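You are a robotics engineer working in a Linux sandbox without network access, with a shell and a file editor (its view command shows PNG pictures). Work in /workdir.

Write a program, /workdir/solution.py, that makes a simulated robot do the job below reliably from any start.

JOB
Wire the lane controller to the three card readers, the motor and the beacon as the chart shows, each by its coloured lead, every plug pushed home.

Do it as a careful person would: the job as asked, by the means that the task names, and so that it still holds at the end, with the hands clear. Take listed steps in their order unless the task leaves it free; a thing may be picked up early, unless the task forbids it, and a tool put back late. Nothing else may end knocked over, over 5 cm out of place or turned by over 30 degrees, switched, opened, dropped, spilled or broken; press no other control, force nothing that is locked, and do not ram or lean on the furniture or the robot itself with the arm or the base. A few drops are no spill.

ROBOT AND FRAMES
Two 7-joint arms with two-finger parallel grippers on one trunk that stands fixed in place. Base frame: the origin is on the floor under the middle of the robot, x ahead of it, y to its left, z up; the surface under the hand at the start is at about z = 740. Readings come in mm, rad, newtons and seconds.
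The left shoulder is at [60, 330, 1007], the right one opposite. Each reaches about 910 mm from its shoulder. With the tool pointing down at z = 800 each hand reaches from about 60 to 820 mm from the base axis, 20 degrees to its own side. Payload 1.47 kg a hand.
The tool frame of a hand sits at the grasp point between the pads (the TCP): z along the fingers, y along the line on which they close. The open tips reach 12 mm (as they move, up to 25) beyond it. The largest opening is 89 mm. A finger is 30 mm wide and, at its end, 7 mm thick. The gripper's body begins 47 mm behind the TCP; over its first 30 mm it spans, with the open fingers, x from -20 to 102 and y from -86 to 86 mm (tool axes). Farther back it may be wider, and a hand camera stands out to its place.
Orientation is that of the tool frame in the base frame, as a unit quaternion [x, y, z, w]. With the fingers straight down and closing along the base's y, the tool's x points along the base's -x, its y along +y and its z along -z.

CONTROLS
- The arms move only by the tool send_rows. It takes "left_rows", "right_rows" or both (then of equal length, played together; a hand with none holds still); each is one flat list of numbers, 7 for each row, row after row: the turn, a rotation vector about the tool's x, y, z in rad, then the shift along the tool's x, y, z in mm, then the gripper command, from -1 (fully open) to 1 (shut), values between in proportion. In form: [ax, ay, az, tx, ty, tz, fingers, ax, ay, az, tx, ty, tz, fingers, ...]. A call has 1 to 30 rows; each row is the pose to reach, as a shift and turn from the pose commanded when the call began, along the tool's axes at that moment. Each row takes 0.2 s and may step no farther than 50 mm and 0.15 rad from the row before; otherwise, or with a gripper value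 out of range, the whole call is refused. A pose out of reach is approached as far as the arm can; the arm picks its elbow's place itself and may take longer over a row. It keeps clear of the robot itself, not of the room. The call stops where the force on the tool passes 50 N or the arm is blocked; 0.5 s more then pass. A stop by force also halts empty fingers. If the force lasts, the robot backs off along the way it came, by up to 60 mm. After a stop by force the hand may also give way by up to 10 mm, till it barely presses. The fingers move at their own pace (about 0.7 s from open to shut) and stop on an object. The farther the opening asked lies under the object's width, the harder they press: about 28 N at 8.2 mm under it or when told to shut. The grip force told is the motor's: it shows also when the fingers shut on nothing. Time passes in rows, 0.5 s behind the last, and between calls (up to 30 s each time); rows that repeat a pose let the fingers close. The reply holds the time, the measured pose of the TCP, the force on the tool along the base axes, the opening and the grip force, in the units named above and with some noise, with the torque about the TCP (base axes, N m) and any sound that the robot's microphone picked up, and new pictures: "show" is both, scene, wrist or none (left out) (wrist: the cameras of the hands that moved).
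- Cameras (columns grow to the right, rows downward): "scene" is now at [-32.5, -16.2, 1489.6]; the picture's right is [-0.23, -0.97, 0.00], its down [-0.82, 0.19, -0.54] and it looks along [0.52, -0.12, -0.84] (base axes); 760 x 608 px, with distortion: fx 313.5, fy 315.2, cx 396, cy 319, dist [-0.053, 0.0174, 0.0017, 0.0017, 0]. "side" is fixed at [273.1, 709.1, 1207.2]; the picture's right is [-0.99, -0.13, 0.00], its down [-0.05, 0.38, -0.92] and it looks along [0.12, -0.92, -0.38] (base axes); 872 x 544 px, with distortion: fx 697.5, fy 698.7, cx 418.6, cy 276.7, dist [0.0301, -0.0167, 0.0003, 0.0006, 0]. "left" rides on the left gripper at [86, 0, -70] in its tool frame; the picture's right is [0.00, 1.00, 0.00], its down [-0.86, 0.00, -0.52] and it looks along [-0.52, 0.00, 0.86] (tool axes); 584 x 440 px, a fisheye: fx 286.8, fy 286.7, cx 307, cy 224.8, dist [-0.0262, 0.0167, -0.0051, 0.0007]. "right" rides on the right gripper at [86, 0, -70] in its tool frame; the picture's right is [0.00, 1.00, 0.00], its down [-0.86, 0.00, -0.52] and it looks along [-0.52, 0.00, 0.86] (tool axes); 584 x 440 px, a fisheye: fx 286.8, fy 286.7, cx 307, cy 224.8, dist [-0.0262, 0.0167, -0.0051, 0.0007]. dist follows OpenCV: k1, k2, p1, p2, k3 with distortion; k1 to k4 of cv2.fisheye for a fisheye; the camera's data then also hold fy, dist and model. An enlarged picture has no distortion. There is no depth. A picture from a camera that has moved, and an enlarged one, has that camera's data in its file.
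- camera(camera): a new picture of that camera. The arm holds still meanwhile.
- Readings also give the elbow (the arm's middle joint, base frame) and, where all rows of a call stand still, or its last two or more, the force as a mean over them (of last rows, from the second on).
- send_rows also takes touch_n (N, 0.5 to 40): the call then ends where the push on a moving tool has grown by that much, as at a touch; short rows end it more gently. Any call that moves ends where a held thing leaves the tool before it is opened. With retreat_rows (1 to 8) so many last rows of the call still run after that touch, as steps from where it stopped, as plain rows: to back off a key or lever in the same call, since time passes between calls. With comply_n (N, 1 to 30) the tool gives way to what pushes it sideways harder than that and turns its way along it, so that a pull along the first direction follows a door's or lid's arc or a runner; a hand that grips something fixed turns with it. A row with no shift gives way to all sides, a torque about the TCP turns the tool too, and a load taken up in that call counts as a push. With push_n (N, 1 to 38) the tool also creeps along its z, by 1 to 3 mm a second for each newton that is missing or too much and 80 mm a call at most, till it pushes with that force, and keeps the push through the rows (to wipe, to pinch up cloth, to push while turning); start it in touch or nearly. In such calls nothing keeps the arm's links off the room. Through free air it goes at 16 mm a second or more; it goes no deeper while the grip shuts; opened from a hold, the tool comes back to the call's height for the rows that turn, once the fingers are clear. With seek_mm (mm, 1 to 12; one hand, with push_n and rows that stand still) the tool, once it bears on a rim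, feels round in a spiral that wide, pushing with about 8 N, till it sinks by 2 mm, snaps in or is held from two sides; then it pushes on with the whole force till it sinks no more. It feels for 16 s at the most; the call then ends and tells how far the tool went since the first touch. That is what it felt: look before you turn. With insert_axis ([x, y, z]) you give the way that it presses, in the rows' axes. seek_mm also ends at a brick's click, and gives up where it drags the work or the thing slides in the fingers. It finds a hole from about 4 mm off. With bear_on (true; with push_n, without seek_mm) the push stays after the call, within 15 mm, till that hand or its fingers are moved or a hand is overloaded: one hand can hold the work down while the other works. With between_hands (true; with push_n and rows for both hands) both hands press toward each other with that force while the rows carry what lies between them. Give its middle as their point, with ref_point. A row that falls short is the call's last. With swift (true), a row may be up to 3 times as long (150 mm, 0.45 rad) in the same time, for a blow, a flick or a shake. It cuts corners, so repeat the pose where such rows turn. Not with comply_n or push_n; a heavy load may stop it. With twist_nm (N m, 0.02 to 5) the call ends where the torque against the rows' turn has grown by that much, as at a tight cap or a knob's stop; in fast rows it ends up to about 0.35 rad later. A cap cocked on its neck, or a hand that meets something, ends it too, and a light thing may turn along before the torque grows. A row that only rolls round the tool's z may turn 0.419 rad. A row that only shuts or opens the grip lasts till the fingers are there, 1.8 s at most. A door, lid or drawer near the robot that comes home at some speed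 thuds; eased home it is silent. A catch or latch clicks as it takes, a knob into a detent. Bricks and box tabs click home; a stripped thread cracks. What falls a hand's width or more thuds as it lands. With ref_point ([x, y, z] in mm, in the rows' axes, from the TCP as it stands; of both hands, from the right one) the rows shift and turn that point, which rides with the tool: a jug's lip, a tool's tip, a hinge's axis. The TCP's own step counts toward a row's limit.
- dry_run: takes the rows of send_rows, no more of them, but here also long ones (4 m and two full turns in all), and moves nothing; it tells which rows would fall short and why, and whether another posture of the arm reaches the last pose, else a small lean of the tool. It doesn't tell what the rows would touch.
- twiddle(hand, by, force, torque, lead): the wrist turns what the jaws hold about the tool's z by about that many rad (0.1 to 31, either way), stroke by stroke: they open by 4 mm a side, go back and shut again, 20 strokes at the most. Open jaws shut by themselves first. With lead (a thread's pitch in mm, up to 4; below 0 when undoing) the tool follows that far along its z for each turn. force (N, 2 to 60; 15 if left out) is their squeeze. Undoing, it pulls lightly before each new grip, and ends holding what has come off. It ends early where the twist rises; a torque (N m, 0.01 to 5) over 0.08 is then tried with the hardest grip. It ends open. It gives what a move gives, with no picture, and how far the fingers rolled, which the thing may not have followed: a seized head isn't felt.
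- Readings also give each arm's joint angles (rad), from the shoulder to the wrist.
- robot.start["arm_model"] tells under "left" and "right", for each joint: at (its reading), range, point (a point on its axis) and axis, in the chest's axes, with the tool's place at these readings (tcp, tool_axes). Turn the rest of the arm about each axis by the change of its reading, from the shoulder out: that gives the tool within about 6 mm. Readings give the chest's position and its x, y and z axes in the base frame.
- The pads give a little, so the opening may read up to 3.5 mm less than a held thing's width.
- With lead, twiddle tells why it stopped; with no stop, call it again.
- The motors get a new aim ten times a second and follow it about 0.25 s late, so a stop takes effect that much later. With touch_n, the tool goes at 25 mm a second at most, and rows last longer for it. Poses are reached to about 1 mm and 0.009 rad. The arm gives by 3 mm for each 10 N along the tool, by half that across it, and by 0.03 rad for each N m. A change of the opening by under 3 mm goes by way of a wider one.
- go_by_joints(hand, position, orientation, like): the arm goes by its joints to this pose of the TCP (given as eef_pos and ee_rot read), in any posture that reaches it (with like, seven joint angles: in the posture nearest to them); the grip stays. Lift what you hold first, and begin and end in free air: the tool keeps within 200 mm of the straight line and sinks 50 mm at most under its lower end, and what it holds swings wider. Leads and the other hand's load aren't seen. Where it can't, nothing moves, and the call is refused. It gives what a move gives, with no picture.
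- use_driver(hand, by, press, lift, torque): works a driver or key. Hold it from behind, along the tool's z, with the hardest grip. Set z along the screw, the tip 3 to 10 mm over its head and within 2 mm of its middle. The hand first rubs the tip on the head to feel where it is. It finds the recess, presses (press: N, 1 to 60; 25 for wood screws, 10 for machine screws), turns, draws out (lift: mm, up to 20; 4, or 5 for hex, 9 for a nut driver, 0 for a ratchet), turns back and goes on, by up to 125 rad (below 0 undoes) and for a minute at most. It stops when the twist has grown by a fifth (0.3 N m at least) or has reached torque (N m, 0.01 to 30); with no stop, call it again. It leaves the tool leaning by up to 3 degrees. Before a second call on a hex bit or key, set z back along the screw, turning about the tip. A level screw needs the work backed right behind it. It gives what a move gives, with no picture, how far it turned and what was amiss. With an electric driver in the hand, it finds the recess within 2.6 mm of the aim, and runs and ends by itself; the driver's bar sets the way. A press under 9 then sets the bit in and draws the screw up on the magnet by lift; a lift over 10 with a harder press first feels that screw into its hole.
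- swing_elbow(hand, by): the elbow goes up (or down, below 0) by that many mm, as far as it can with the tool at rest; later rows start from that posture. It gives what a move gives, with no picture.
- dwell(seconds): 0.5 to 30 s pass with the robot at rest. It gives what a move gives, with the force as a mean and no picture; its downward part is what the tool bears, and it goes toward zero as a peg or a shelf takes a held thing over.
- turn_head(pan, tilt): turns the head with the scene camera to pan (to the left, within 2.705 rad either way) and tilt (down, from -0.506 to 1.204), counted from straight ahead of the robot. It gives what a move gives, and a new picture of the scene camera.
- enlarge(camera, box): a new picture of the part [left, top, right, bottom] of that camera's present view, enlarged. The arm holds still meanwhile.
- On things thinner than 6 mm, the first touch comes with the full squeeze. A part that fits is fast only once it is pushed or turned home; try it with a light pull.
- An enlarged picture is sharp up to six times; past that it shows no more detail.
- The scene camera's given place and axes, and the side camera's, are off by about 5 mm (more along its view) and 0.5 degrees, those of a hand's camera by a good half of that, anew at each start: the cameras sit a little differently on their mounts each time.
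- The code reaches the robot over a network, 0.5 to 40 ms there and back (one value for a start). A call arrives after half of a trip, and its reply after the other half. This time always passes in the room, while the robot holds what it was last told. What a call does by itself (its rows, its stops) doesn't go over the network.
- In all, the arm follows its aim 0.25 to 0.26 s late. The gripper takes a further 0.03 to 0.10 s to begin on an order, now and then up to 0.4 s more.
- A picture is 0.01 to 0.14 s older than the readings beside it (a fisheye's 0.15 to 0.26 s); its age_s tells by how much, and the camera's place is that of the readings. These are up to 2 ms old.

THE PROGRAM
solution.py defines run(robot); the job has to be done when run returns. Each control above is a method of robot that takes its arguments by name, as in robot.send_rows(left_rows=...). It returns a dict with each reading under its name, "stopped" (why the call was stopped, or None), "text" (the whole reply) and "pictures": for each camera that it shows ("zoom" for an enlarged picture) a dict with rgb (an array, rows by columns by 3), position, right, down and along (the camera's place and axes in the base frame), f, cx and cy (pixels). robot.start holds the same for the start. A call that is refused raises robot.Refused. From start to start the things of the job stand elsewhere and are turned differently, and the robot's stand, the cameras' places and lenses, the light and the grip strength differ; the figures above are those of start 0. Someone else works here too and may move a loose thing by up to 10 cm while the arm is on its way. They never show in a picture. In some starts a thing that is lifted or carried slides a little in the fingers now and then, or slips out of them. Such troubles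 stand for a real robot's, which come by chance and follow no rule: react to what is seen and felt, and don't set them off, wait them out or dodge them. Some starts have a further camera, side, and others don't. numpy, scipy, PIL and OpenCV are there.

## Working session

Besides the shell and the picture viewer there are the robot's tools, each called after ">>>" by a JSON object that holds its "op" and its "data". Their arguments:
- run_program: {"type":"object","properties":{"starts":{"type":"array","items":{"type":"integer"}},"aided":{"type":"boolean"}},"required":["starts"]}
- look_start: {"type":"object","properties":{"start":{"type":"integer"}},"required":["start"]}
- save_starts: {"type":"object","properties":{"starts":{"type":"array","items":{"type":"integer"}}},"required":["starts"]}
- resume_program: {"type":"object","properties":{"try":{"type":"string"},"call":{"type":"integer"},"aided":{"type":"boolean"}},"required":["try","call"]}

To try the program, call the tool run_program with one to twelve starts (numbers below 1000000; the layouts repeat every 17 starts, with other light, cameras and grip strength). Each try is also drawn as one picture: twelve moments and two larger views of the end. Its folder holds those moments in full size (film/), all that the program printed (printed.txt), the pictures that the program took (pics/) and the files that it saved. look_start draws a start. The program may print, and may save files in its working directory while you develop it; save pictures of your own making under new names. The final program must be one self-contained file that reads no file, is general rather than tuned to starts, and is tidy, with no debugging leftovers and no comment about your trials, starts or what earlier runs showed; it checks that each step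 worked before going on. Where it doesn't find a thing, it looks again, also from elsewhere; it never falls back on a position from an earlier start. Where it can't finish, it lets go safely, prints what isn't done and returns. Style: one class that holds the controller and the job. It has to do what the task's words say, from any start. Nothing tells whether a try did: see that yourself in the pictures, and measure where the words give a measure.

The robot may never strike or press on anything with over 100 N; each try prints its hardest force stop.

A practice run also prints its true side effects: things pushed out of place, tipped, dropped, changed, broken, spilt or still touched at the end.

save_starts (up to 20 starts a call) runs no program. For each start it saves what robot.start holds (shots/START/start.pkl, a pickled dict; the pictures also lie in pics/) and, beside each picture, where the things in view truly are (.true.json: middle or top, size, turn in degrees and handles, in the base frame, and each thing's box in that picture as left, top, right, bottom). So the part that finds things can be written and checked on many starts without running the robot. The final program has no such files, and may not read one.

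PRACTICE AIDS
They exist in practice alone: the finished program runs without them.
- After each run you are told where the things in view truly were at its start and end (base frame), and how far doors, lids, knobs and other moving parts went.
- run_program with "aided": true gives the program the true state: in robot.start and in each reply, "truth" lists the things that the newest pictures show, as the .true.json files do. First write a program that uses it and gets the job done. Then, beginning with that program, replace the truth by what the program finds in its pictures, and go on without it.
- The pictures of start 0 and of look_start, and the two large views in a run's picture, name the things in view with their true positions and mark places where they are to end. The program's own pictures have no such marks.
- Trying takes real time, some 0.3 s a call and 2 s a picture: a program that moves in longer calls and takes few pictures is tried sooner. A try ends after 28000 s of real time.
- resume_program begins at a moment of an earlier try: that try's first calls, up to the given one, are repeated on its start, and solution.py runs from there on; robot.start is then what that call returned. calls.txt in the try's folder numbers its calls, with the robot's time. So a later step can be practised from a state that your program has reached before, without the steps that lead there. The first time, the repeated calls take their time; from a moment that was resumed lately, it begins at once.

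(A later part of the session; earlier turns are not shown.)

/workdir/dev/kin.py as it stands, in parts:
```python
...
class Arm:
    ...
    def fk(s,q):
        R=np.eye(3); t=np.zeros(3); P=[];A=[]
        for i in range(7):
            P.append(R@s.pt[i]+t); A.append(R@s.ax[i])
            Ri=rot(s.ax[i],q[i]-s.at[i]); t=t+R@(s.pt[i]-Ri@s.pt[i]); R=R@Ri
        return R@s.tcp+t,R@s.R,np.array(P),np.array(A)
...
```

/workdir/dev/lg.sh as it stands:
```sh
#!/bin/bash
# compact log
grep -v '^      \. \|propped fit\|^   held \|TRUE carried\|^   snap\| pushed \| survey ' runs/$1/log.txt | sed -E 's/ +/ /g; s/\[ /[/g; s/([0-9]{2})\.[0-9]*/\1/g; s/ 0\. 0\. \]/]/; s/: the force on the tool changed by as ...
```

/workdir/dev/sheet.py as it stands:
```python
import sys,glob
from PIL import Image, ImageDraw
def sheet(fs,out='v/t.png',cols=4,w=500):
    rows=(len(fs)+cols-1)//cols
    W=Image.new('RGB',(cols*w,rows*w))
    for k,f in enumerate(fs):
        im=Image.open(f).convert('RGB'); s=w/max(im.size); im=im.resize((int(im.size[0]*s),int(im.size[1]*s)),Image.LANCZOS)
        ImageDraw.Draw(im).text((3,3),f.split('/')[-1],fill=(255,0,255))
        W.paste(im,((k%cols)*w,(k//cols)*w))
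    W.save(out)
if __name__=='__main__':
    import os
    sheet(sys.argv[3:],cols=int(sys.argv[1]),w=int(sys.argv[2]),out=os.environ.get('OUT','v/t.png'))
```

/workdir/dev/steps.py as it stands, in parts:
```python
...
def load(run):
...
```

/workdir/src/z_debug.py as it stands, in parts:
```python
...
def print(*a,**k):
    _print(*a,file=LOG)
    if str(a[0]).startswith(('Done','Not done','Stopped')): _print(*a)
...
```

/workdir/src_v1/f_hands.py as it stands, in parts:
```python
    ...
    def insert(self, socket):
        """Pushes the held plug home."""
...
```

View /workdir/v/t.png

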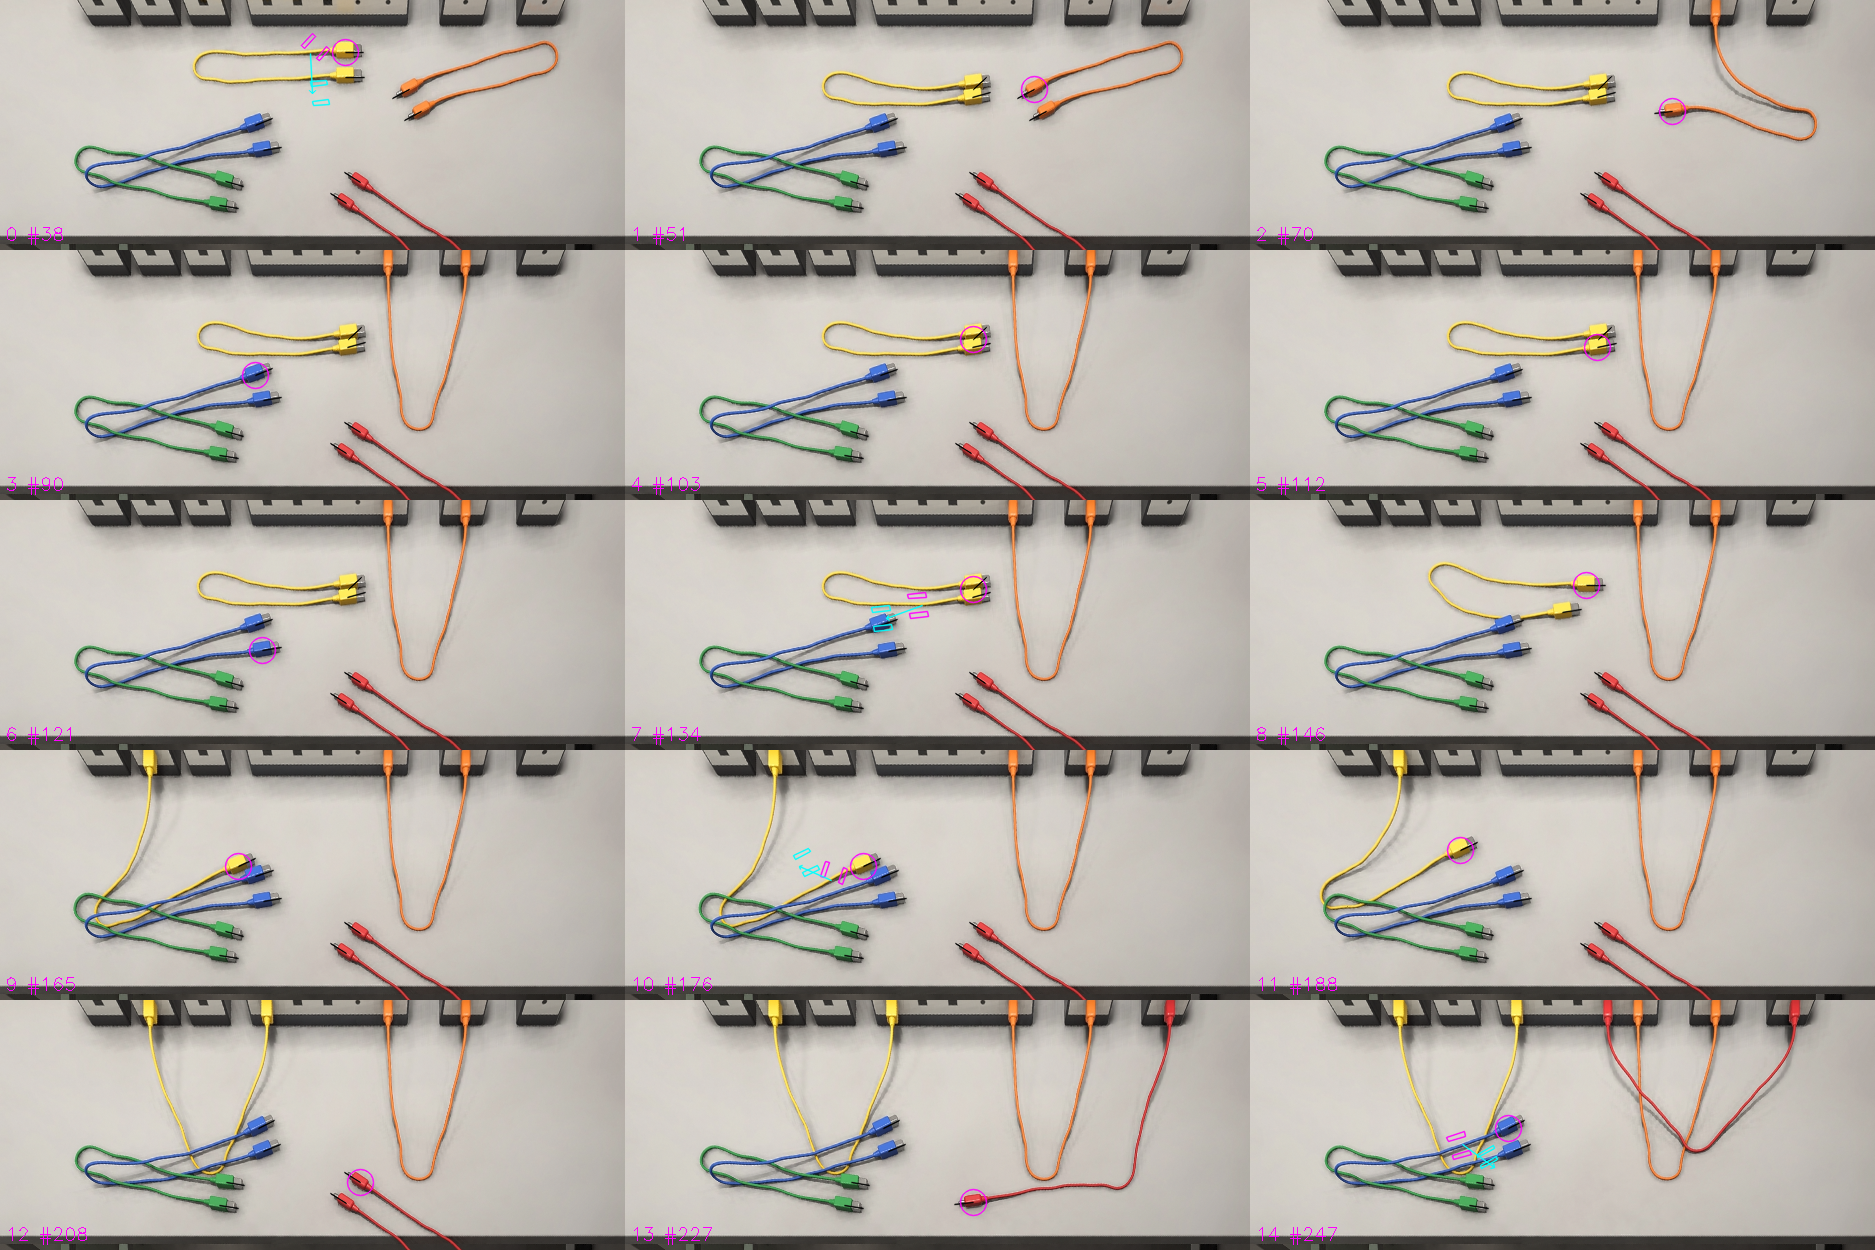

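```bash
cd /workdir && grep -n '^#2[0-9] \|^#3[0-7] \|^#8[5-9] ' -B1 runs/016_start10/moves.txt | cut -c1-260 | grep -v '^--'; dev/lg.sh 016_start10 | cut -c1-200 | tail -32
```

```text
17-   goal [ 552.4 -200.8  824.3   25.4   48.7    0. ]
18:#21 t33.2 send_rows right 11 [ 553.4 -198.5  823.9   25.2   48.9   -0.3] [-0.831, 0.454, 0.995, 2.286, -3.047, 0.201, 2.552] w 88.6 0.2 F [0.1, -0.4, -0.5] ["right joints allow a turn about the tool's z of: [2.443, -5.585]"]
19-   goal [605.6 -14.  844.6  42.6  28.6   0. ]
20:#23 t35.4 send_rows right 8 [606.4 -13.6 846.8  42.9  28.6   0.2] [0.627, 0.791, -0.353, 1.297, -2.491, -0.693, 2.402] w 88.6 0.0 F [0.4, -0.7, -0.2] ["right joints allow a turn about the tool's z of: [0.873, -5.76]"]
21-   goal [548.7  72.7 829.4   5.4  48.7   0. ]
22:#25 t38.3 send_rows right 11 [546.6  73.6 830.7   5.2  48.6   0.3] [1.703, 1.398, -1.534, 1.667, -1.679, -0.67, 3.068] w 88.6 0.0 F [0.7, 0.2, -0.2] ["right joints allow a turn about the tool's z of: [0.0, -6.283]"]
23-   goal [584.7 137.8 839.3 -20.4  28.6   0. ]
24:#27 t39.1 send_rows right 9 [546.7  73.2 830.6   5.1  48.6   0.2] [1.703, 1.396, -1.532, 1.667, -1.681, -0.67, 3.068] w 88.6 0.0 F [0.5, -0.3, 0.4] ['right hand out of reach, approached as far as the arm can: row 1 (row 1: joint 7 at its end (1 is at the sh
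25-   goal [546.7  73.2 870.    5.1  48.6   0.2] [ 300. -500. 1020.    0.    0.    0.]
26:#28 t42.8 send_rows right 16 [ 303.1 -500.9 1020.7    0.3    0.3    0.5] [0.852, 0.613, -1.993, 2.047, -2.574, -1.408, 1.81] w 88.6 0.0 F [-0.5, 0.2, 0.4] ["right joints allow a turn about the tool's z of: [1.571, -5.411]"]
27:#29 t45.5 go_by_joints right 0 [ 302.5 -505.2 1006.8   17.1    7.4    2.3] [0.831, 0.55, -2.011, 2.117, -2.505, -1.37, 1.431] w 88.6 0.1 F [-0.4, -0.5, 0.0] ['the right wrist leant on something, up to 37 N', 'hardest press of base, trunk or arm so far: 36 N
28:#30 t47.5 go_by_joints right 0 [ 311.2 -494.7  994.3   22.6   10.9    2.5] [0.869, 0.51, -2.007, 2.164, -2.471, -1.33, 1.342] w 88.6 0.0 F [0.5, -0.8, -0.7] ['the right wrist leant on something, up to 21 N', 'hardest press of base, trunk or arm so far: 36 N
29:#31 t49.6 go_by_joints right 0 [ 335.  -480.5  976.    27.9   17.8    2.5] [0.857, 0.468, -1.95, 2.224, -2.363, -1.285, 1.213] w 88.6 0.0 F [-0.4, 0.0, -0.4] ['the right wrist leant on something, up to 41 N', 'hardest press of base, trunk or arm so far: 38 
30-   goal [584.7 137.8 880.  -20.4  28.6   0. ] [584.7 137.8 839.3 -20.4  28.6   0. ]
31:#32 t52.6 send_rows right 19 [517.9 -35.2 905.9  -7.2  25.8   0.5] [1.422, 1.548, -1.946, 1.62, -1.571, -1.496, 3.067] w 88.6 0.1 F [-0.9, -0.2, 0.3] ['right hand out of reach, approached as far as the arm can: row 11 (row 11: joint 7 at its end (1 is at th
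32-   goal [517.9 -35.2 905.9  -7.2  25.8   0.5] [ 300. -500. 1020.    0.    0.    0.]
33:#33 t55.8 send_rows right 13 [ 301.8 -502.2 1019.3    0.1   -0.1    0.5] [0.876, 0.565, -1.977, 2.04, -2.616, -1.384, 1.862] w 88.6 0.0 F [0.8, 0.7, 0.0] ["right joints allow a turn about the tool's z of: [1.571, -5.411]", 'hardest press of base, trunk or a
34:#34 t58.8 go_by_joints right 0 [ 461.6 -453.7  987.4  -18.7   30.4   33.2] [0.691, 0.089, -1.527, 2.238, -2.063, -0.956, 2.115] w 88.6 0.1 F [0.0, 0.6, 0.1] ['the right forearm leant on something, up to 63 N', 'hardest press of base, trunk or arm so far: 38
35:#35 t62.4 go_by_joints right 0 [ 299.7 -500.2 1060.1   -0.3    0.1   -0.2] [-0.188, -0.677, -0.302, 2.332, -0.192, 1.463, -0.401] w 88.6 0.1 F [-0.6, -0.4, -0.3] ['hardest press of base, trunk or arm so far: 38 N', 'stops so far: 4']
101-   goal [687.4 -11.3 802.5   0.   12.6  -1. ]
102:#85 t179.6 send_rows right 4 [687.4 -11.3 802.5   0.   12.6  -1. ] [3.075, -1.136, -2.149, 1.236, -1.14, 1.122, 1.002] w 24.1 0.0 F [-0.4, 0.6, 0.1] ["right joints allow a turn about the tool's z of: [1.92, -4.014]", 'hardest press of base, trunk or arm so
103-   goal [679.7 -10.7 836.6   0.   12.6  -1. ]
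104:#86 t180.8 send_rows right 3 [679.8 -10.8 836.5   0.   12.6  -1. ] [3.051, -1.075, -2.11, 1.265, -1.112, 1.168, 1.002] w 24.1 0.1 F [0.3, -0.4, 0.0] ["right joints allow a turn about the tool's z of: [1.92, -4.014]", 'hardest press of base, trunk or arm so
105-   goal [679.8 -10.8 870.    0.   12.6  -1. ] [ 300. -500. 1020.    0.    0.    0.]
106:#87 t184.5 send_rows right 16 [ 435.9 -321.4  966.     0.4    5.2   -0.4] [1.333, -0.902, -1.035, 2.379, -0.817, 1.333, 0.689] w 24.1 0.1 F [-1.0, 0.1, 0.2] ["right joints allow a turn about the tool's z of: [2.793, -4.014]", 'the right forearm leant on so
107:#88 t186.9 go_by_joints right 0 [ 300.  -499.8 1020.3    0.1    0.1    0.1] [-0.157, -0.691, -0.349, 2.445, -0.223, 1.36, -0.386] w 24.1 0.0 F [0.8, 0.1, -0.3] ['hardest press of base, trunk or arm so far: 38 N', 'stops so far: 5']
 #321 inspected green [453 314 747 247] fit 0.61 cr 0
 #325 took 15 miss [0.2 -0.3 -0.1 0.] [-0.1, 0.5, 0.5]
#336 WIRE green [530 311 747 218] fit 0.90 cr 217 -> 2 left 0.26
Setback: a green plug isn't where it was seen.
#344 TOW green [530 311 747 218] fit 0.89 cr 222 left at [574 365 743 443] grip [575 368 769 420 20 0. ] to [648 459 769 83 20 0. ] cost 176 cpu 0.5
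 #350 took 3.2 miss [-0.2 -0.1 0.6 -0. -0. -0. ] [-0.9, 0.1, -0.2]
#357 TOW green [641 321 747 252] fit 0.91 cr 30 left at [639 408 743 528] grip [644 407 768 708 14 0. ] to [635 362 768 -11 14 0. ] cost 308 cpu 0.4
 #363 took 3.2 miss [0.2 -0.2 -0.9 0.3 0.1 -0. ] [0.6, 0.3, 1.4]
#369 WIRE green [622 271 747 251] fit 0.91 cr 0 -> 2 left 0.26
 #373 inspected green [622 271 747 251] fit 0.63 cr 0
 #377 took 16 miss [-0.5 -0.7 0.5 -0.1 0.3 0. ] [1.0, -0.1, -0.6]
#389 WIRE blue [532 186 747 252] fit 0.89 cr 239 -> 0 left 0.26
 #393 inspected blue [532 186 747 253] fit 0.91 cr 236
Setback: a lead lies across or beside a blue plug.
#398 TOW blue [532 186 747 252] fit 0.89 cr 237 left at [552 236 743 432] grip [553 241 768 432 14 0. ] to [541 191 768 72 14 0. ] cost 168 cpu 0.5
 #404 took 3.5 miss [-0.3 0.3 -0.3 -0.1 0.3 -0.2] [-0.1, 0.1, 1.0]
#410 WIRE blue [526 136 747 252] fit 0.93 cr 0 -> 0 left 0.26
 #414 inspected blue [526 136 747 252] fit 0.93 cr 0
 #418 took 16 miss [-1. -0.4 0.6 -0.1 -0.2 -0.1] [0.5, -0.4, 0.6]
 !#420 send_rows stopped in row 9 (left hand) touch [] [([0.3, -3.4, -1.0], 16)] []
Setback: the left hand didn't get there: stopped in row 9 (left hand) touche tool got.
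#427 WIRE blue [508 206 747 260] fit 0.95 cr 0 -> 5 left 0.26
 #431 inspected blue [508 206 747 261] fit 0.93 cr 65
Setback: a lead lies across or beside a blue plug.
#436 TOW blue [526 141 747 258] fit 0.93 cr 0 left at [544 229 743 443] grip [545 234 768 443 14 0. ] to [538 187 768 83 14 0. ] cost 141 cpu 0.8
Setback: the blue lead doesn't lie free where it was to be pinched.
#443 WIRE blue [526 141 747 258] fit 0.93 cr 0 -> 0 left 0.26
 #447 inspected blue [526 141 747 258] fit 0.93 cr 0
 #451 took 15 miss [0.4 -0.1 -1.1 -0. 0.2 -0.2] [0.5, -1.2, 0.3]
#462 WIRE green [697 126 779 -0.] fit 0.89 cr 0 IN -> 4 left 0.26
 #464 inspected green [697 128 779 -6.7] fit 0.90 cr 7
 #468 took 15 miss [1.2 0.4 0.1 -0.4 -0.2 -0. ] [-0.6, 1.0, -0.5]
```

```bash
cd /workdir && dev/lg.sh 016_start8 | cut -c1-140 | head -64; rm -f v/t.png; python3 dev/steps.py 016_start8 0 15
```

```text
#30 WIRE blue [480 -85 747 254] fit 0.92 cr 0 -> 0 left 0.26
 #34 inspected blue [480 -84 747 254] fit 0.93 cr 0
 #38 took 15 miss [0.6 0.3 -0.1 -0.3 0.3 0.2] [-0.7, 1.2, -0.4]
#50 WIRE blue [442 -73 747 254] fit 0.92 cr 0 -> 5 right 0.26
 #54 inspected blue [441 -73 747 254] fit 0.91 cr 0
 #58 took 16 miss [0.2 0.1 0.2 -0.1 0.2 -0.2] [0.0, 0.1, -0.9]
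#70 WIRE yellow [447 20 747 269] fit 0.89 cr 0 -> 3 left 0.26
 #74 inspected yellow [447 20 747 269] fit 0.93 cr 2
 #78 took 15 miss [0.4 0.5 -0.1 -0. 0.1 0.1] [1.1, 0.0, -0.1]
#90 WIRE yellow [487 19 747 269] fit 0.91 cr 120 -> 1 left 0.26
 #94 inspected yellow [488 20 747 267] fit 0.89 cr 194
Setback: a lead lies across or beside a yellow plug.
#99 WIRE yellow [487 19 747 269] fit 0.91 cr 120 -> 1 left 0.26
 #103 inspected yellow [488 20 747 267] fit 0.91 cr 196
Setback: a lead lies across or beside a yellow plug.
#108 WIRE red [436 -169 747 91] fit 0.90 cr 0 -> 9 right 0.26
 #112 inspected red [435 -168 747 92] fit 0.91 cr 0
 #116 took 13 miss [0.8 0.1 -0.3 0. 0.2 0.3] [0.2, -0.6, 0.0]
#127 WIRE yellow [486 19 747 269] fit 0.90 cr 116 -> 1 left 0.26
 #131 inspected yellow [487 19 747 267] fit 0.91 cr 198
Setback: a lead lies across or beside a yellow plug.
#136 WIRE red [398 -215 747 70] fit 0.90 cr 0 -> 6 right 0.26
 #140 inspected red [397 -215 747 71] fit 0.92 cr 0
 #144 took 14 miss [0.8 0.3 0.3 0.2 -0. 0. ] [0.5, 0.6, -0.2]
#156 WIRE yellow [487 19 747 269] fit 0.90 cr 116 -> 1 left 0.26
 #160 inspected yellow [487 20 747 267] fit 0.91 cr 193
Setback: a lead lies across or beside a yellow plug.
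#165 WIRE yellow [487 19 747 270] fit 0.91 cr 120 -> 1 left 0.26
 #169 inspected yellow [487 20 747 267] fit 0.91 cr 195
Setback: a lead lies across or beside a yellow plug.
#175 WIRE yellow [487 19 747 269] fit 0.90 cr 117 -> 1 right 0.42
 #179 inspected yellow [487 19 747 267] fit 0.92 cr 213
Setback: a lead lies across or beside a yellow plug.
#184 WIRE orange [394 -27 747 70] fit 0.87 cr 0 -> 8 right 0.26
 #188 inspected orange [394 -26 747 70] fit 0.92 cr 0
 #192 took 14 miss [0.8 -0.3 0.1 0.2 0.2 0.4] [-0.2, -0.3, 0.0]
#203 WIRE yellow [487 19 747 269] fit 0.90 cr 118 -> 1 left 0.26
 #207 inspected yellow [487 20 747 267] fit 0.90 cr 190
Setback: a lead lies across or beside a yellow plug.
#212 WIRE orange [356 -14 747 70] fit 0.86 cr 0 -> 7 right 0.26
 #216 inspected orange [356 -13 747 71] fit 0.86 cr 6
 #220 took 14 miss [-0.1 0.4 -0.2 0.1 -0.1 -0.1] [-1.0, 0.3, -0.1]
#232 WIRE yellow [487 19 747 269] fit 0.90 cr 119 -> 1 left 0.26
 #236 inspected yellow [487 20 747 267] fit 0.90 cr 198
Setback: a lead lies across or beside a yellow plug.
#241 WIRE yellow [487 19 747 268] fit 0.90 cr 120 -> 1 left 0.26
 #245 inspected yellow [487 20 747 267] fit 0.90 cr 196
Setback: a lead lies across or beside a yellow plug.
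#250 WIRE yellow [487 19 747 270] fit 0.91 cr 119 -> 1 right 0.42
 #254 inspected yellow [487 20 747 267] fit 0.91 cr 216
Setback: a lead lies across or beside a yellow plug.
#259 WIRE green [319 90 747 266] fit 0.89 cr 0 -> 2 left 0.26
 #263 inspected green [319 90 747 266] fit 0.66 cr 0
 #267 took 15 miss [-0.2 -0.3 1.2 -0. 0.3 0.1] [-0.3, -0.5, 0.1]
#278 TOW green [578 178 747 360] fit 0.90 cr 0 right at [468 202 743 508 ] grip [469 199 769 465 31 0. ] to [277 240 769 147 31 0. ] cost 30
Setback: the green lead doesn't lie free where it was to be pinched.
#285 TOW green [578 178 747 359] fit 0.89 cr 0 left at [455 213 743 494] grip [452 213 769 717 31 0. ] to [274 80 769 -11 31 0. ] cost 358 c
Setback: the green lead doesn't lie free where it was to be pinched.
#292 WIRE yellow [487 19 747 269] fit 0.91 cr 119 -> 1 left 0.26
 #296 inspected yellow [487 20 747 267] fit 0.91 cr 200
Setback: a lead lies across or beside a yellow plug.
#301 WIRE yellow [486 19 747 269] fit 0.90 cr 118 -> 1 left 0.26
 #305 inspected yellow [487 20 747 267] fit 0.90 cr 202
Setback: a lead lies across or beside a yellow plug.
```

View /workdir/v/t.png

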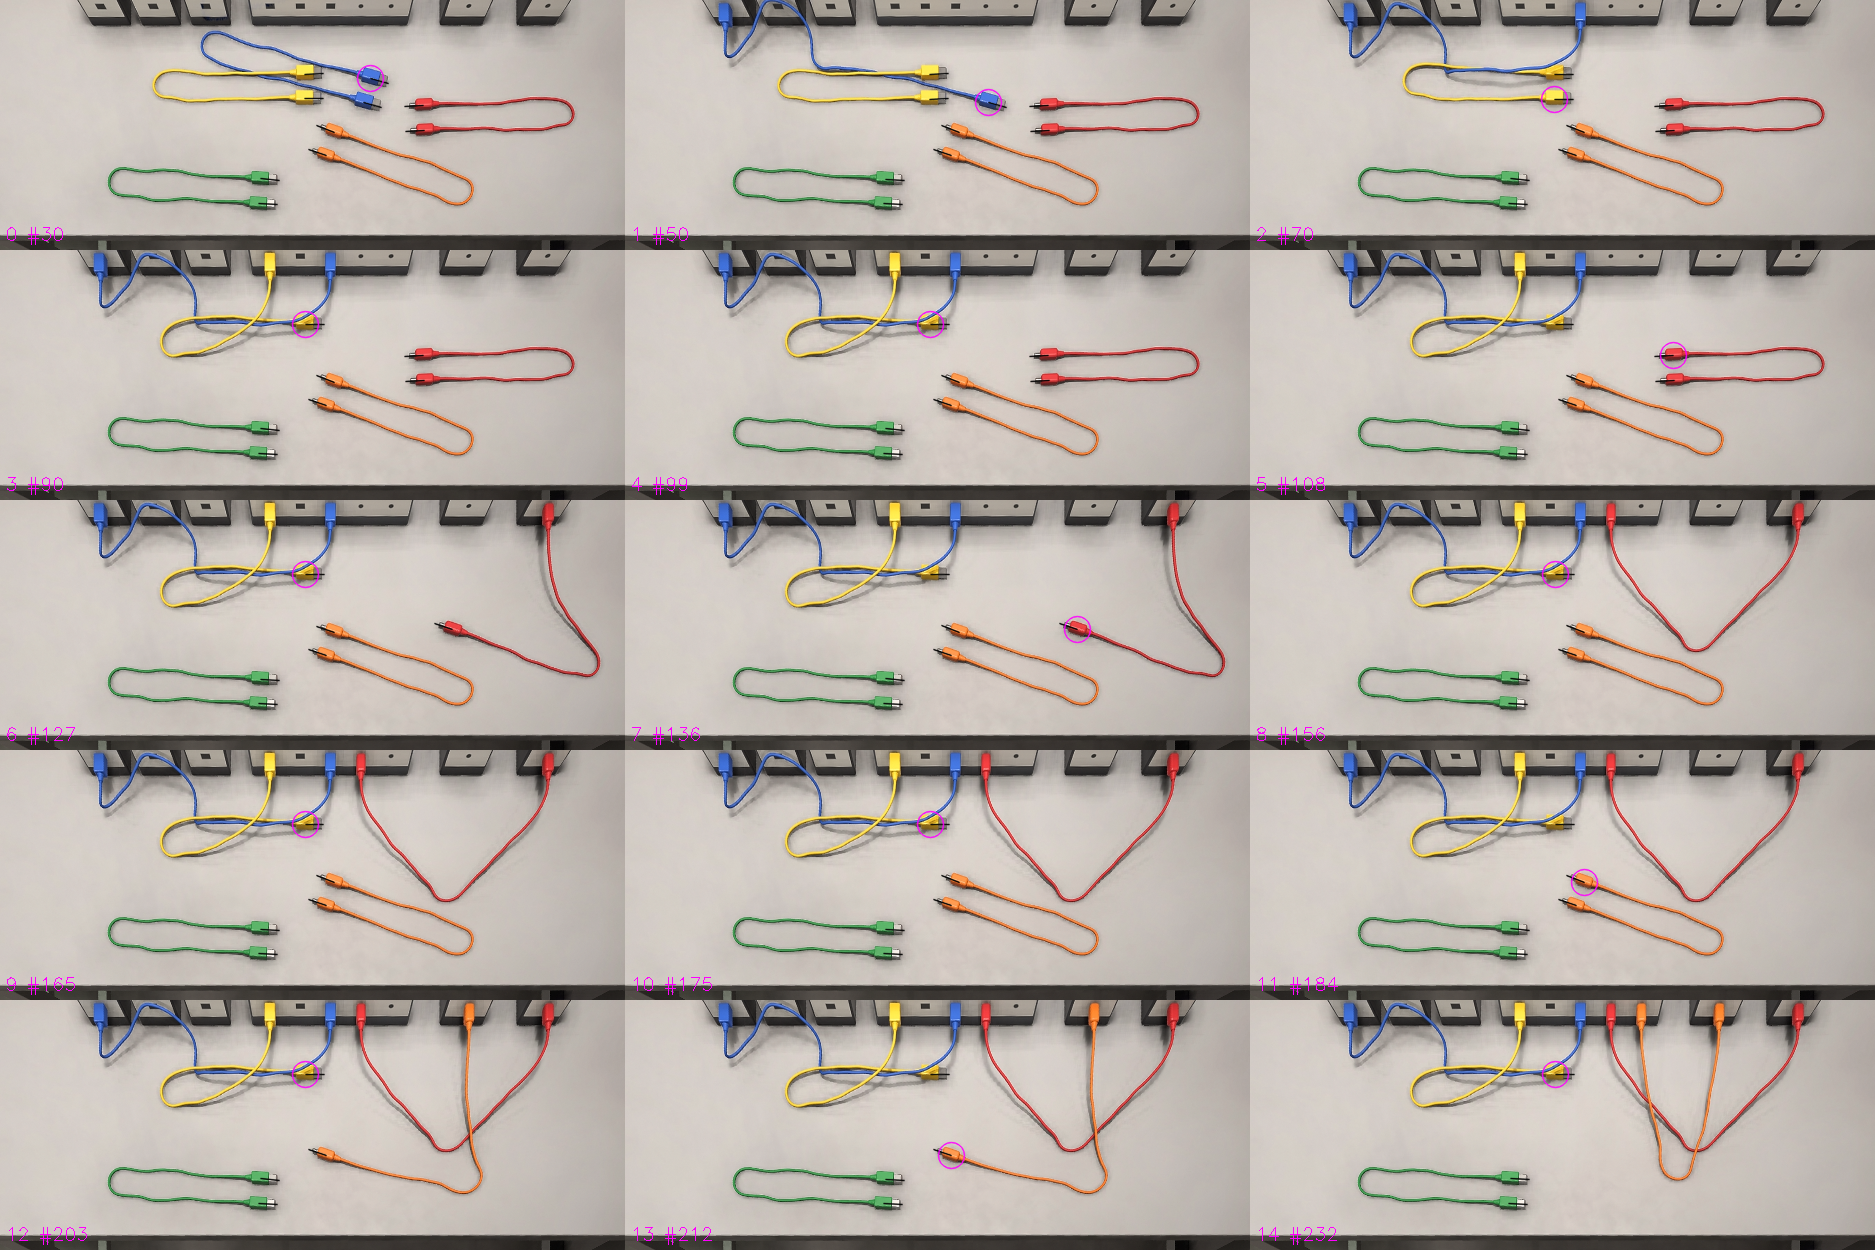

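```bash
cd /workdir && grep '^#29 \|^#34 \|^#87 ' runs/016_start10/moves.txt | cut -c150-700; ls runs/016_start10/film runs/016_start10/pics | head -40; grep -c 'leant' runs/01[2-6]*/moves.txt; python3 dev/sheet.py 3 620 runs/016_start10/film/*0[0-2]* shots/10/pics/000_*.png
```

```text
5, 0.0] ['the right wrist leant on something, up to 37 N', 'hardest press of base, trunk or arm so far: 36 N', 'stops so far: 1', 'stopped (right hand): the arm was blocked (hand on something outside); the commanded pose is now the measured one']
6, 0.1] ['the right forearm leant on something, up to 63 N', 'hardest press of base, trunk or arm so far: 38 N', 'stops so far: 4', 'stopped (right hand): the arm was blocked (forearm on something outside); the commanded pose is now the measured one']
1, 0.2] ["right joints allow a turn about the tool's z of: [2.793, -4.014]", 'the right forearm leant on something, up to 41 N', 'hardest press of base, trunk or arm so far: 38 N', 'stops so far: 5', 'stopped in row 13 (right hand): the arm was blocked; the commanded pose is now the measured one']
runs/016_start10/film:
00_0s.png
01_30s.png
02_78s.png
03_110s.png
04_160s.png
05_237s.png
06_340s.png
07_471s.png
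08_648s.png
09_764s.png
10_901s.png
11_1020s.png

runs/016_start10/pics:
000_left.json
000_left.png
000_right.json
000_right.png
000_scene.json
000_scene.png
000_side.json
000_side.png
004_scene.json
004_scene.png
005_zoom.json
005_zoom.png
006_zoom.json
006_zoom.png
007_zoom.json
007_zoom.png
008_scene.json
008_scene.png
010_zoom.json
010_zoom.png
013_zoom.json
013_zoom.png
015_zoom.json
015_zoom.png
017_zoom.json
runs/014_start13/moves.txt:0
runs/014_start5/moves.txt:0
runs/015_start13/moves.txt:0
runs/016_start0/moves.txt:0
runs/016_start10/moves.txt:5
runs/016_start8/moves.txt:0
runs/016_start9/moves.txt:0
```

View /workdir/v/t.png

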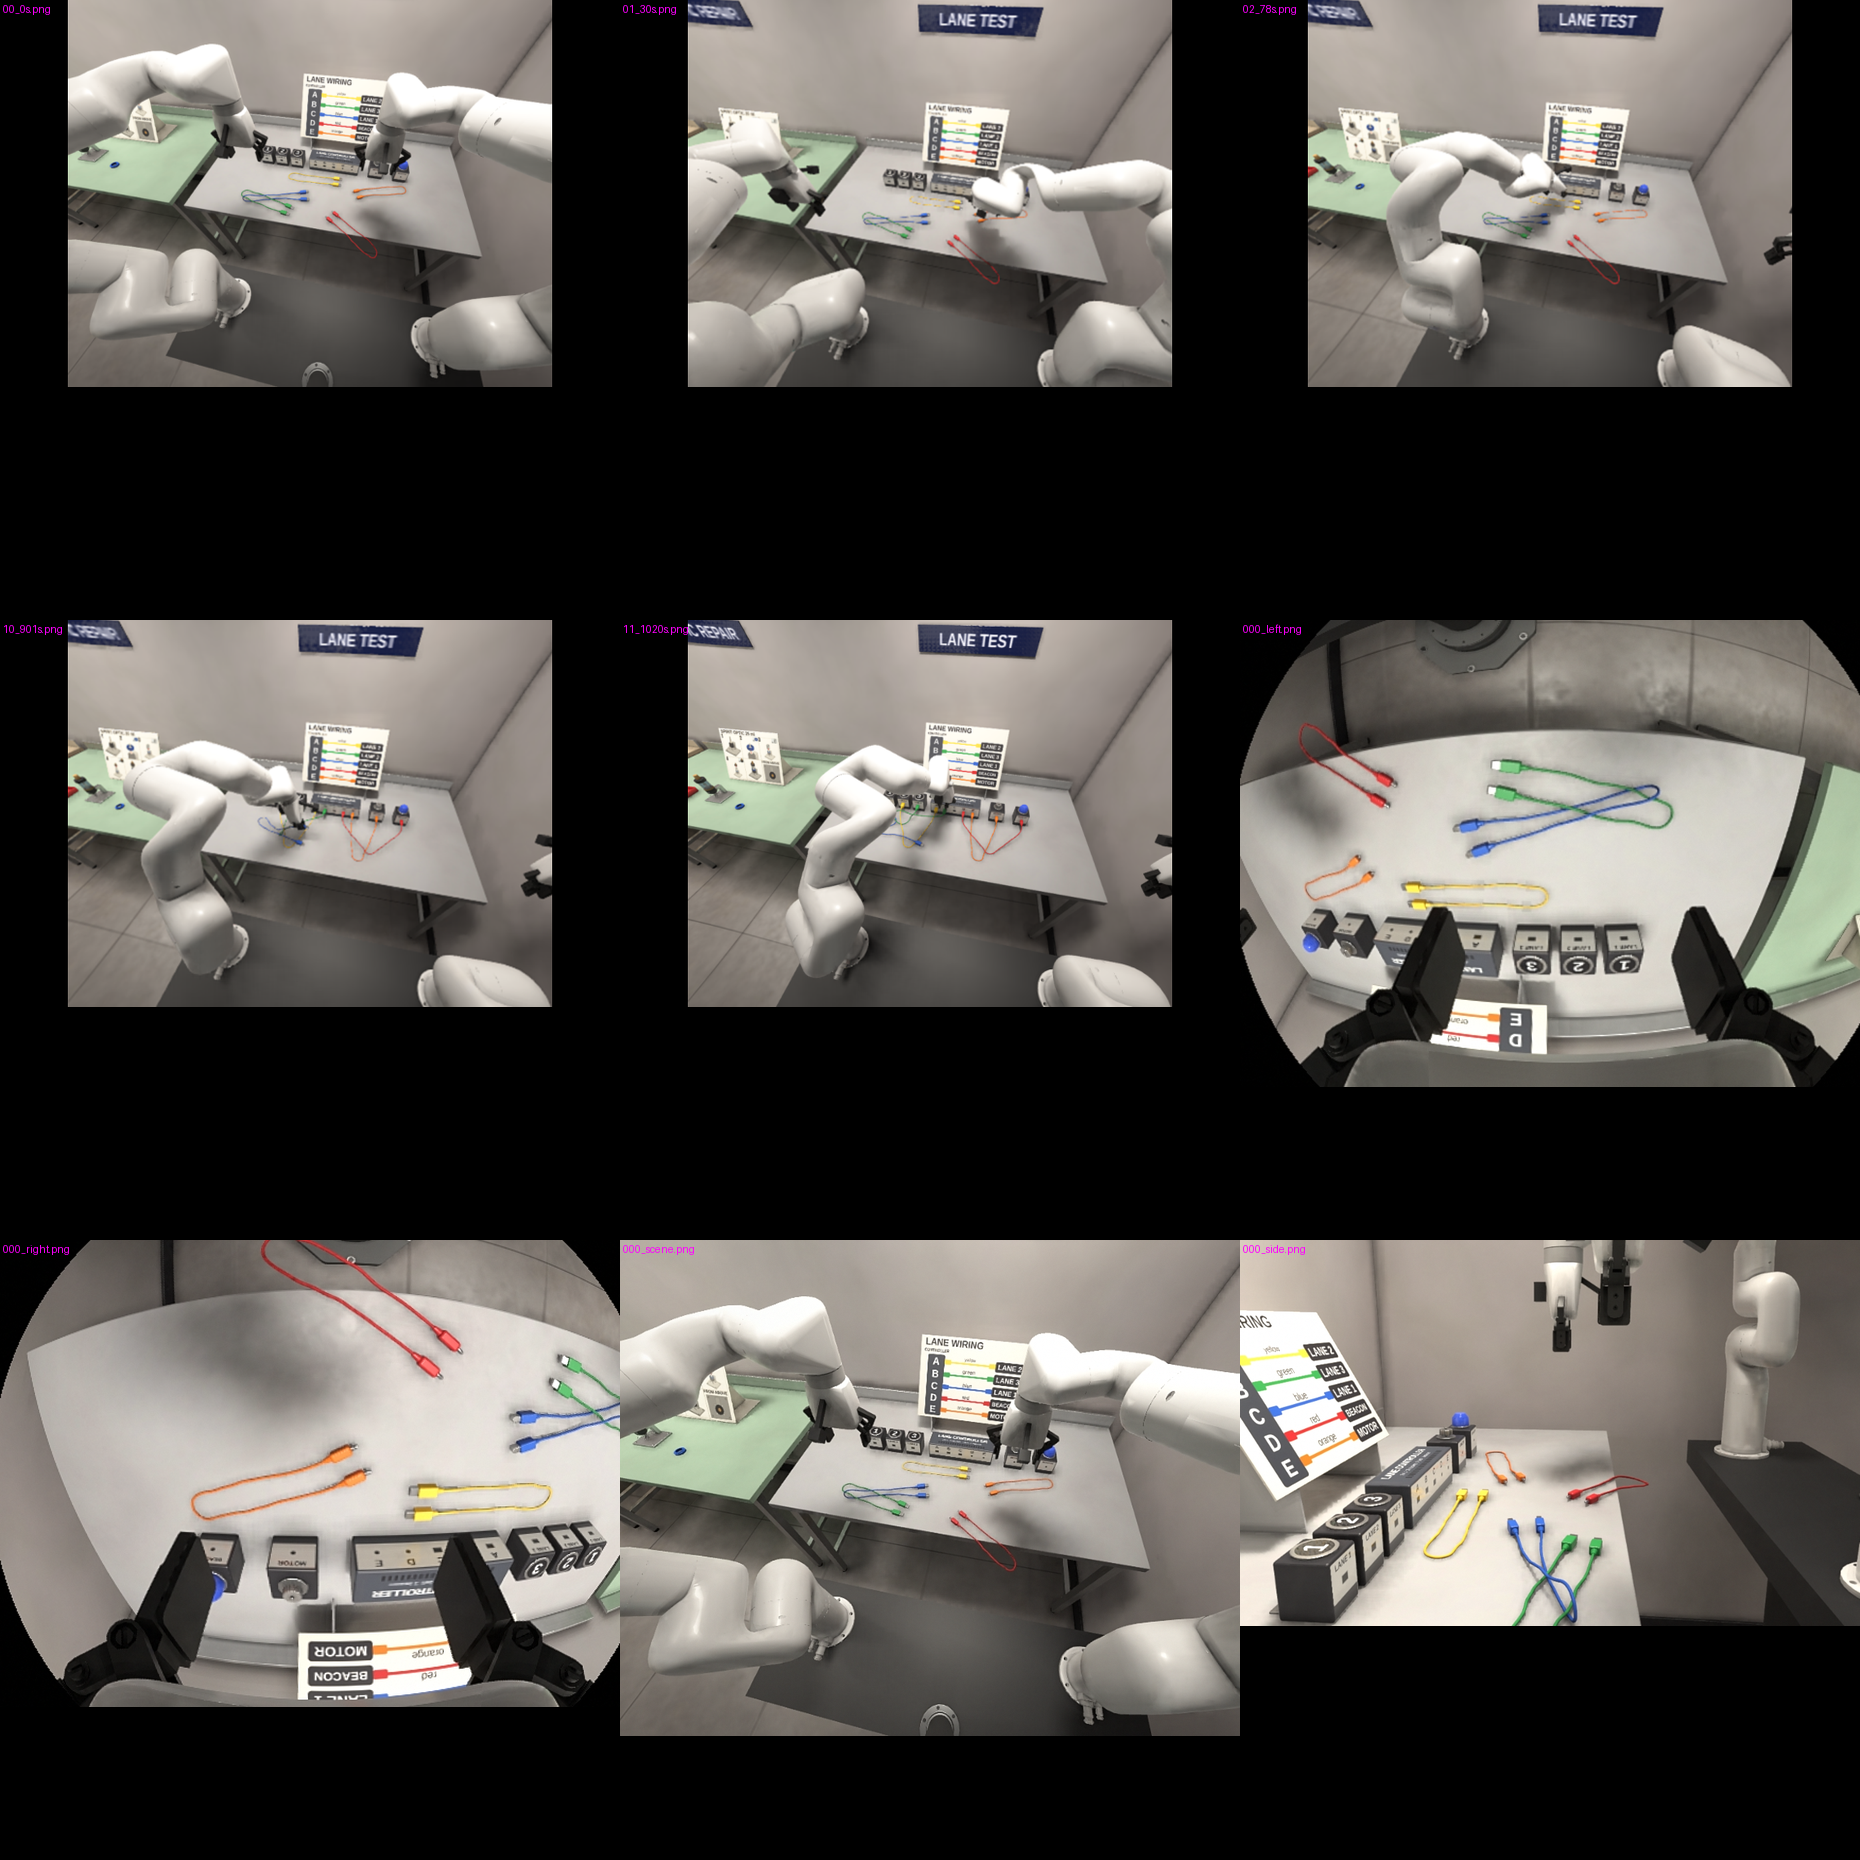

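```bash
cd /workdir && cat dev/kin.py; python3 - <<'EOF'
import pickle,numpy as np
s=pickle.load(open('shots/10/start.pkl','rb'))
for h in ('left','right'):
    m=s['arm_model'][h]
    for k,v in m.items(): print(h,k,np.round(np.array(v,float),2).tolist())
EOF
```

```text
import numpy as np, pickle
from scipy.spatial.transform import Rotation as Rot
def rot(a,t):
    K=np.array([[0,-a[2],a[1]],[a[2],0,-a[0]],[-a[1],a[0],0]])
    return np.eye(3)+np.sin(t)*K+(1-np.cos(t))*K@K
def down(yaw=0.0,pitch=0.0):
    return (Rot.from_euler('z',yaw)*Rot.from_euler('y',-pitch)*Rot.from_quat([0,1,0,0])).as_matrix()
class Arm:
    def __init__(s,st,h):
        m=st['arm_model'][h]; s.at=np.array(m['at']); s.rng=np.array(m['range'])
        C=np.array(st['chest axes']).T; o=np.array(st['chest position'])
        s.pt=np.array(m['point'])@C.T+o; s.ax=np.array(m['axis'])@C.T; s.ax/=np.linalg.norm(s.ax,axis=1,keepdims=True)
        s.tcp=C@np.array(m['tcp'])+o; s.R=C@np.array(m['tool_axes']).T
    def fk(s,q):
        R=np.eye(3); t=np.zeros(3); P=[];A=[]
        for i in range(7):
            P.append(R@s.pt[i]+t); A.append(R@s.ax[i])
            Ri=rot(s.ax[i],q[i]-s.at[i]); t=t+R@(s.pt[i]-Ri@s.pt[i]); R=R@Ri
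        return R@s.tcp+t,R@s.R,np.array(P),np.array(A)
    def ik(s,p,R,q,it=100,lim=True):
        q=np.array(q,float)
        for _ in range(it):
            t,Rt,P,A=s.fk(q)
            e=np.r_[(p-t)/300,Rot.from_matrix(R@Rt.T).as_rotvec()]
            if np.linalg.norm(e)<1e-4: return q,True
            J=np.vstack([np.cross(A,t-P).T/300,A.T])
            dq=J.T@np.linalg.solve(J@J.T+1e-4*np.eye(6),e)
            dq*=min(1,0.3/np.abs(dq).max())
            q=q+dq
            if lim: q=np.clip(q,s.rng[:,0],s.rng[:,1])
        return q,False
def att(yaw,lean):
    d=np.array([np.cos(yaw),np.sin(yaw),0]); u=np.array([0,0,1.])
    z=d*np.sin(lean)-u*np.cos(lean); x=d*np.cos(lean)+u*np.sin(lean)
    return np.array([x,np.cross(z,x),z]).T
left at [1.09, -0.67, -0.78, 2.12, -0.45, 1.54, -2.7]
left range [[-3.05, 3.05], [-2.02, 2.06], [-3.05, 3.05], [-0.05, 3.16], [-3.05, 3.05], [-1.66, 3.11], [-3.05, 3.05]]
left point [[60.0, 330.0, 0.0], [60.0, 330.0, 0.0], [-23.8, 490.7, 230.2], [22.5, 481.8, 253.3], [348.2, 364.5, 312.3], [348.2, 364.5, 312.3], [416.8, 331.9, 215.3]]
left axis [[0.0, 0.0, -1.0], [0.89, 0.46, 0.0], [0.29, -0.55, -0.79], [0.37, 0.82, -0.44], [-0.9, 0.43, 0.03], [0.43, 0.9, -0.0], [0.0, 0.0, 1.0]]
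left slides [0.0, 0.0, 0.0, 0.0, 0.0, 0.0, 0.0]
left tcp [416.7, 331.9, 65.5]
left tool_axes [[-1.0, -0.0, 0.0], [-0.0, 1.0, -0.0], [-0.0, -0.0, -1.0]]
right at [0.27, 0.07, 0.25, 1.81, -0.02, 1.26, -2.62]
right range [[-3.05, 3.05], [-2.02, 2.06], [-3.05, 3.05], [-0.05, 3.16], [-3.05, 3.05], [-1.66, 3.11], [-3.05, 3.05]]
right point [[60.0, -330.0, 0.0], [60.0, -330.0, 0.0], [79.3, -324.7, 292.3], [124.7, -298.6, 288.9], [427.8, -124.1, 258.3], [427.8, -124.1, 258.3], [493.5, -85.9, 161.3]]
right axis [[0.0, 0.0, 1.0], [-0.26, 0.96, 0.0], [0.07, 0.02, 1.0], [-0.5, 0.87, 0.02], [0.82, 0.48, -0.3], [-0.5, 0.86, -0.0], [0.0, -0.0, -1.0]]
right slides [0.0, 0.0, 0.0, 0.0, 0.0, 0.0, 0.0]
right tcp [493.5, -85.9, 11.5]
right tool_axes [[-1.0, -0.0, -0.0], [-0.0, 1.0, -0.0], [0.0, -0.0, -1.0]]
```

```bash
cd /workdir && cat > dev/links.py <<'EOF'
import sys,re; sys.path.insert(0,'dev')
from kin import *
np.set_printoptions(precision=0,suppress=True,linewidth=200)
def moves(run):
    n=int(run.split('start')[1]); st=pickle.load(open(f'shots/{n%17}/start.pkl','rb'))
    arms={h:Arm(st,h) for h in ('left','right')}
    for l in open(f'runs/{run}/moves.txt'):
        if l[0]!='#': continue
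        t=l.split(); h=t[3]; V=re.findall(r'\[([^\]]*)\]',l)
        q=np.array(eval(V[1])); pose=np.array(V[0].split(),float)
        tcp,R,P,A=arms[h].fk(q)
        yield int(t[0][1:]),t[2],h,pose,q,tcp,P,l
if __name__=='__main__':
  for run in sys.argv[1:]:
    M=list(moves(run))
    for h,sg in (('left',1),('right',-1)):
        m=[x for x in M if x[2]==h]
        out=[(sg*x[6][:,1]).max() for x in m]; i=np.argmax(out)
        print(run,h,'outmost %.0f'%out[i],'#%d'%m[i][0],'p90 %.0f'%np.percentile(out,90),'lowest elbow %.0f'%min(x[6][3,2] for x in m),'max|q1| %.1f'%max(abs(x[4][0]) for x in m),'min q6 %.1f'%min(x[4][5] for x in m))
    for x in M:
        if 'leant' in x[7]: print('  #',x[0],x[6][[3,4,6]].tolist().__repr__()[:0],x[6][3],x[6][4],x[6][6],x[5])
EOF
python3 dev/links.py 016_start10 016_start0 016_start8 016_start9 014_start13 014_start5; python3 - <<'EOF'
import json
for n in range(17):
    T=json.load(open(f'/workdir/shots/{n}/pics/000_scene.true.json'))['things']
    print(n,[(t['name'],t['centre']) for t in T if 'plug' not in t['name'] and 'lead' not in t['name']][:3],end=' ')
EOF
```

```text
016_start10 left outmost 580 #10 p90 501 lowest elbow 1105 max|q1| 2.8 min q6 -0.6
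016_start10 right outmost 599 #31 p90 562 lowest elbow 1033 max|q1| 3.1 min q6 -1.5
  # 29  [ 185. -263. 1269.] [ 287. -598. 1247.] [ 286. -516. 1156.] [ 302. -505. 1007.]
  # 30  [ 176. -266. 1274.] [ 285. -597. 1230.] [ 287. -512. 1141.] [ 311. -495.  994.]
  # 31  [ 172. -275. 1277.] [ 284. -599. 1200.] [ 297. -507. 1119.] [ 335. -480.  976.]
  # 34  [ 115. -352. 1299.] [ 317. -596. 1147.] [ 367. -496. 1096.] [ 462. -453.  988.]
  # 87  [  54. -548. 1210.] [ 356. -369. 1207.] [ 422. -321. 1115.] [ 436. -321.  966.]
016_start0 left outmost 587 #196 p90 502 lowest elbow 1090 max|q1| 2.6 min q6 -1.5
016_start0 right outmost 515 #26 p90 500 lowest elbow 1050 max|q1| 2.5 min q6 -1.5
016_start8 left outmost 508 #410 p90 501 lowest elbow 1184 max|q1| 2.7 min q6 -0.3
016_start8 right outmost 611 #400 p90 500 lowest elbow 1044 max|q1| 3.0 min q6 -0.0
016_start9 left outmost 554 #18 p90 500 lowest elbow 1064 max|q1| 2.6 min q6 -1.4
016_start9 right outmost 596 #347 p90 500 lowest elbow 991 max|q1| 2.8 min q6 -1.4
014_start13 left outmost 501 #1 p90 431 lowest elbow 1009 max|q1| 1.8 min q6 -1.3
014_start13 right outmost 500 #2 p90 500 lowest elbow 1264 max|q1| 0.2 min q6 1.4
014_start5 left outmost 596 #16 p90 539 lowest elbow 1072 max|q1| 2.1 min q6 0.2
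014_start5 right outmost 590 #28 p90 527 lowest elbow 1079 max|q1| 2.2 min q6 -0.8
0 [] 1 [] 2 [] 3 [] 4 [] 5 [] 6 [] 7 [] 8 [] 9 [] 10 [] 11 [] 12 [] 13 [] 14 [] 15 [] 16 [] 
```

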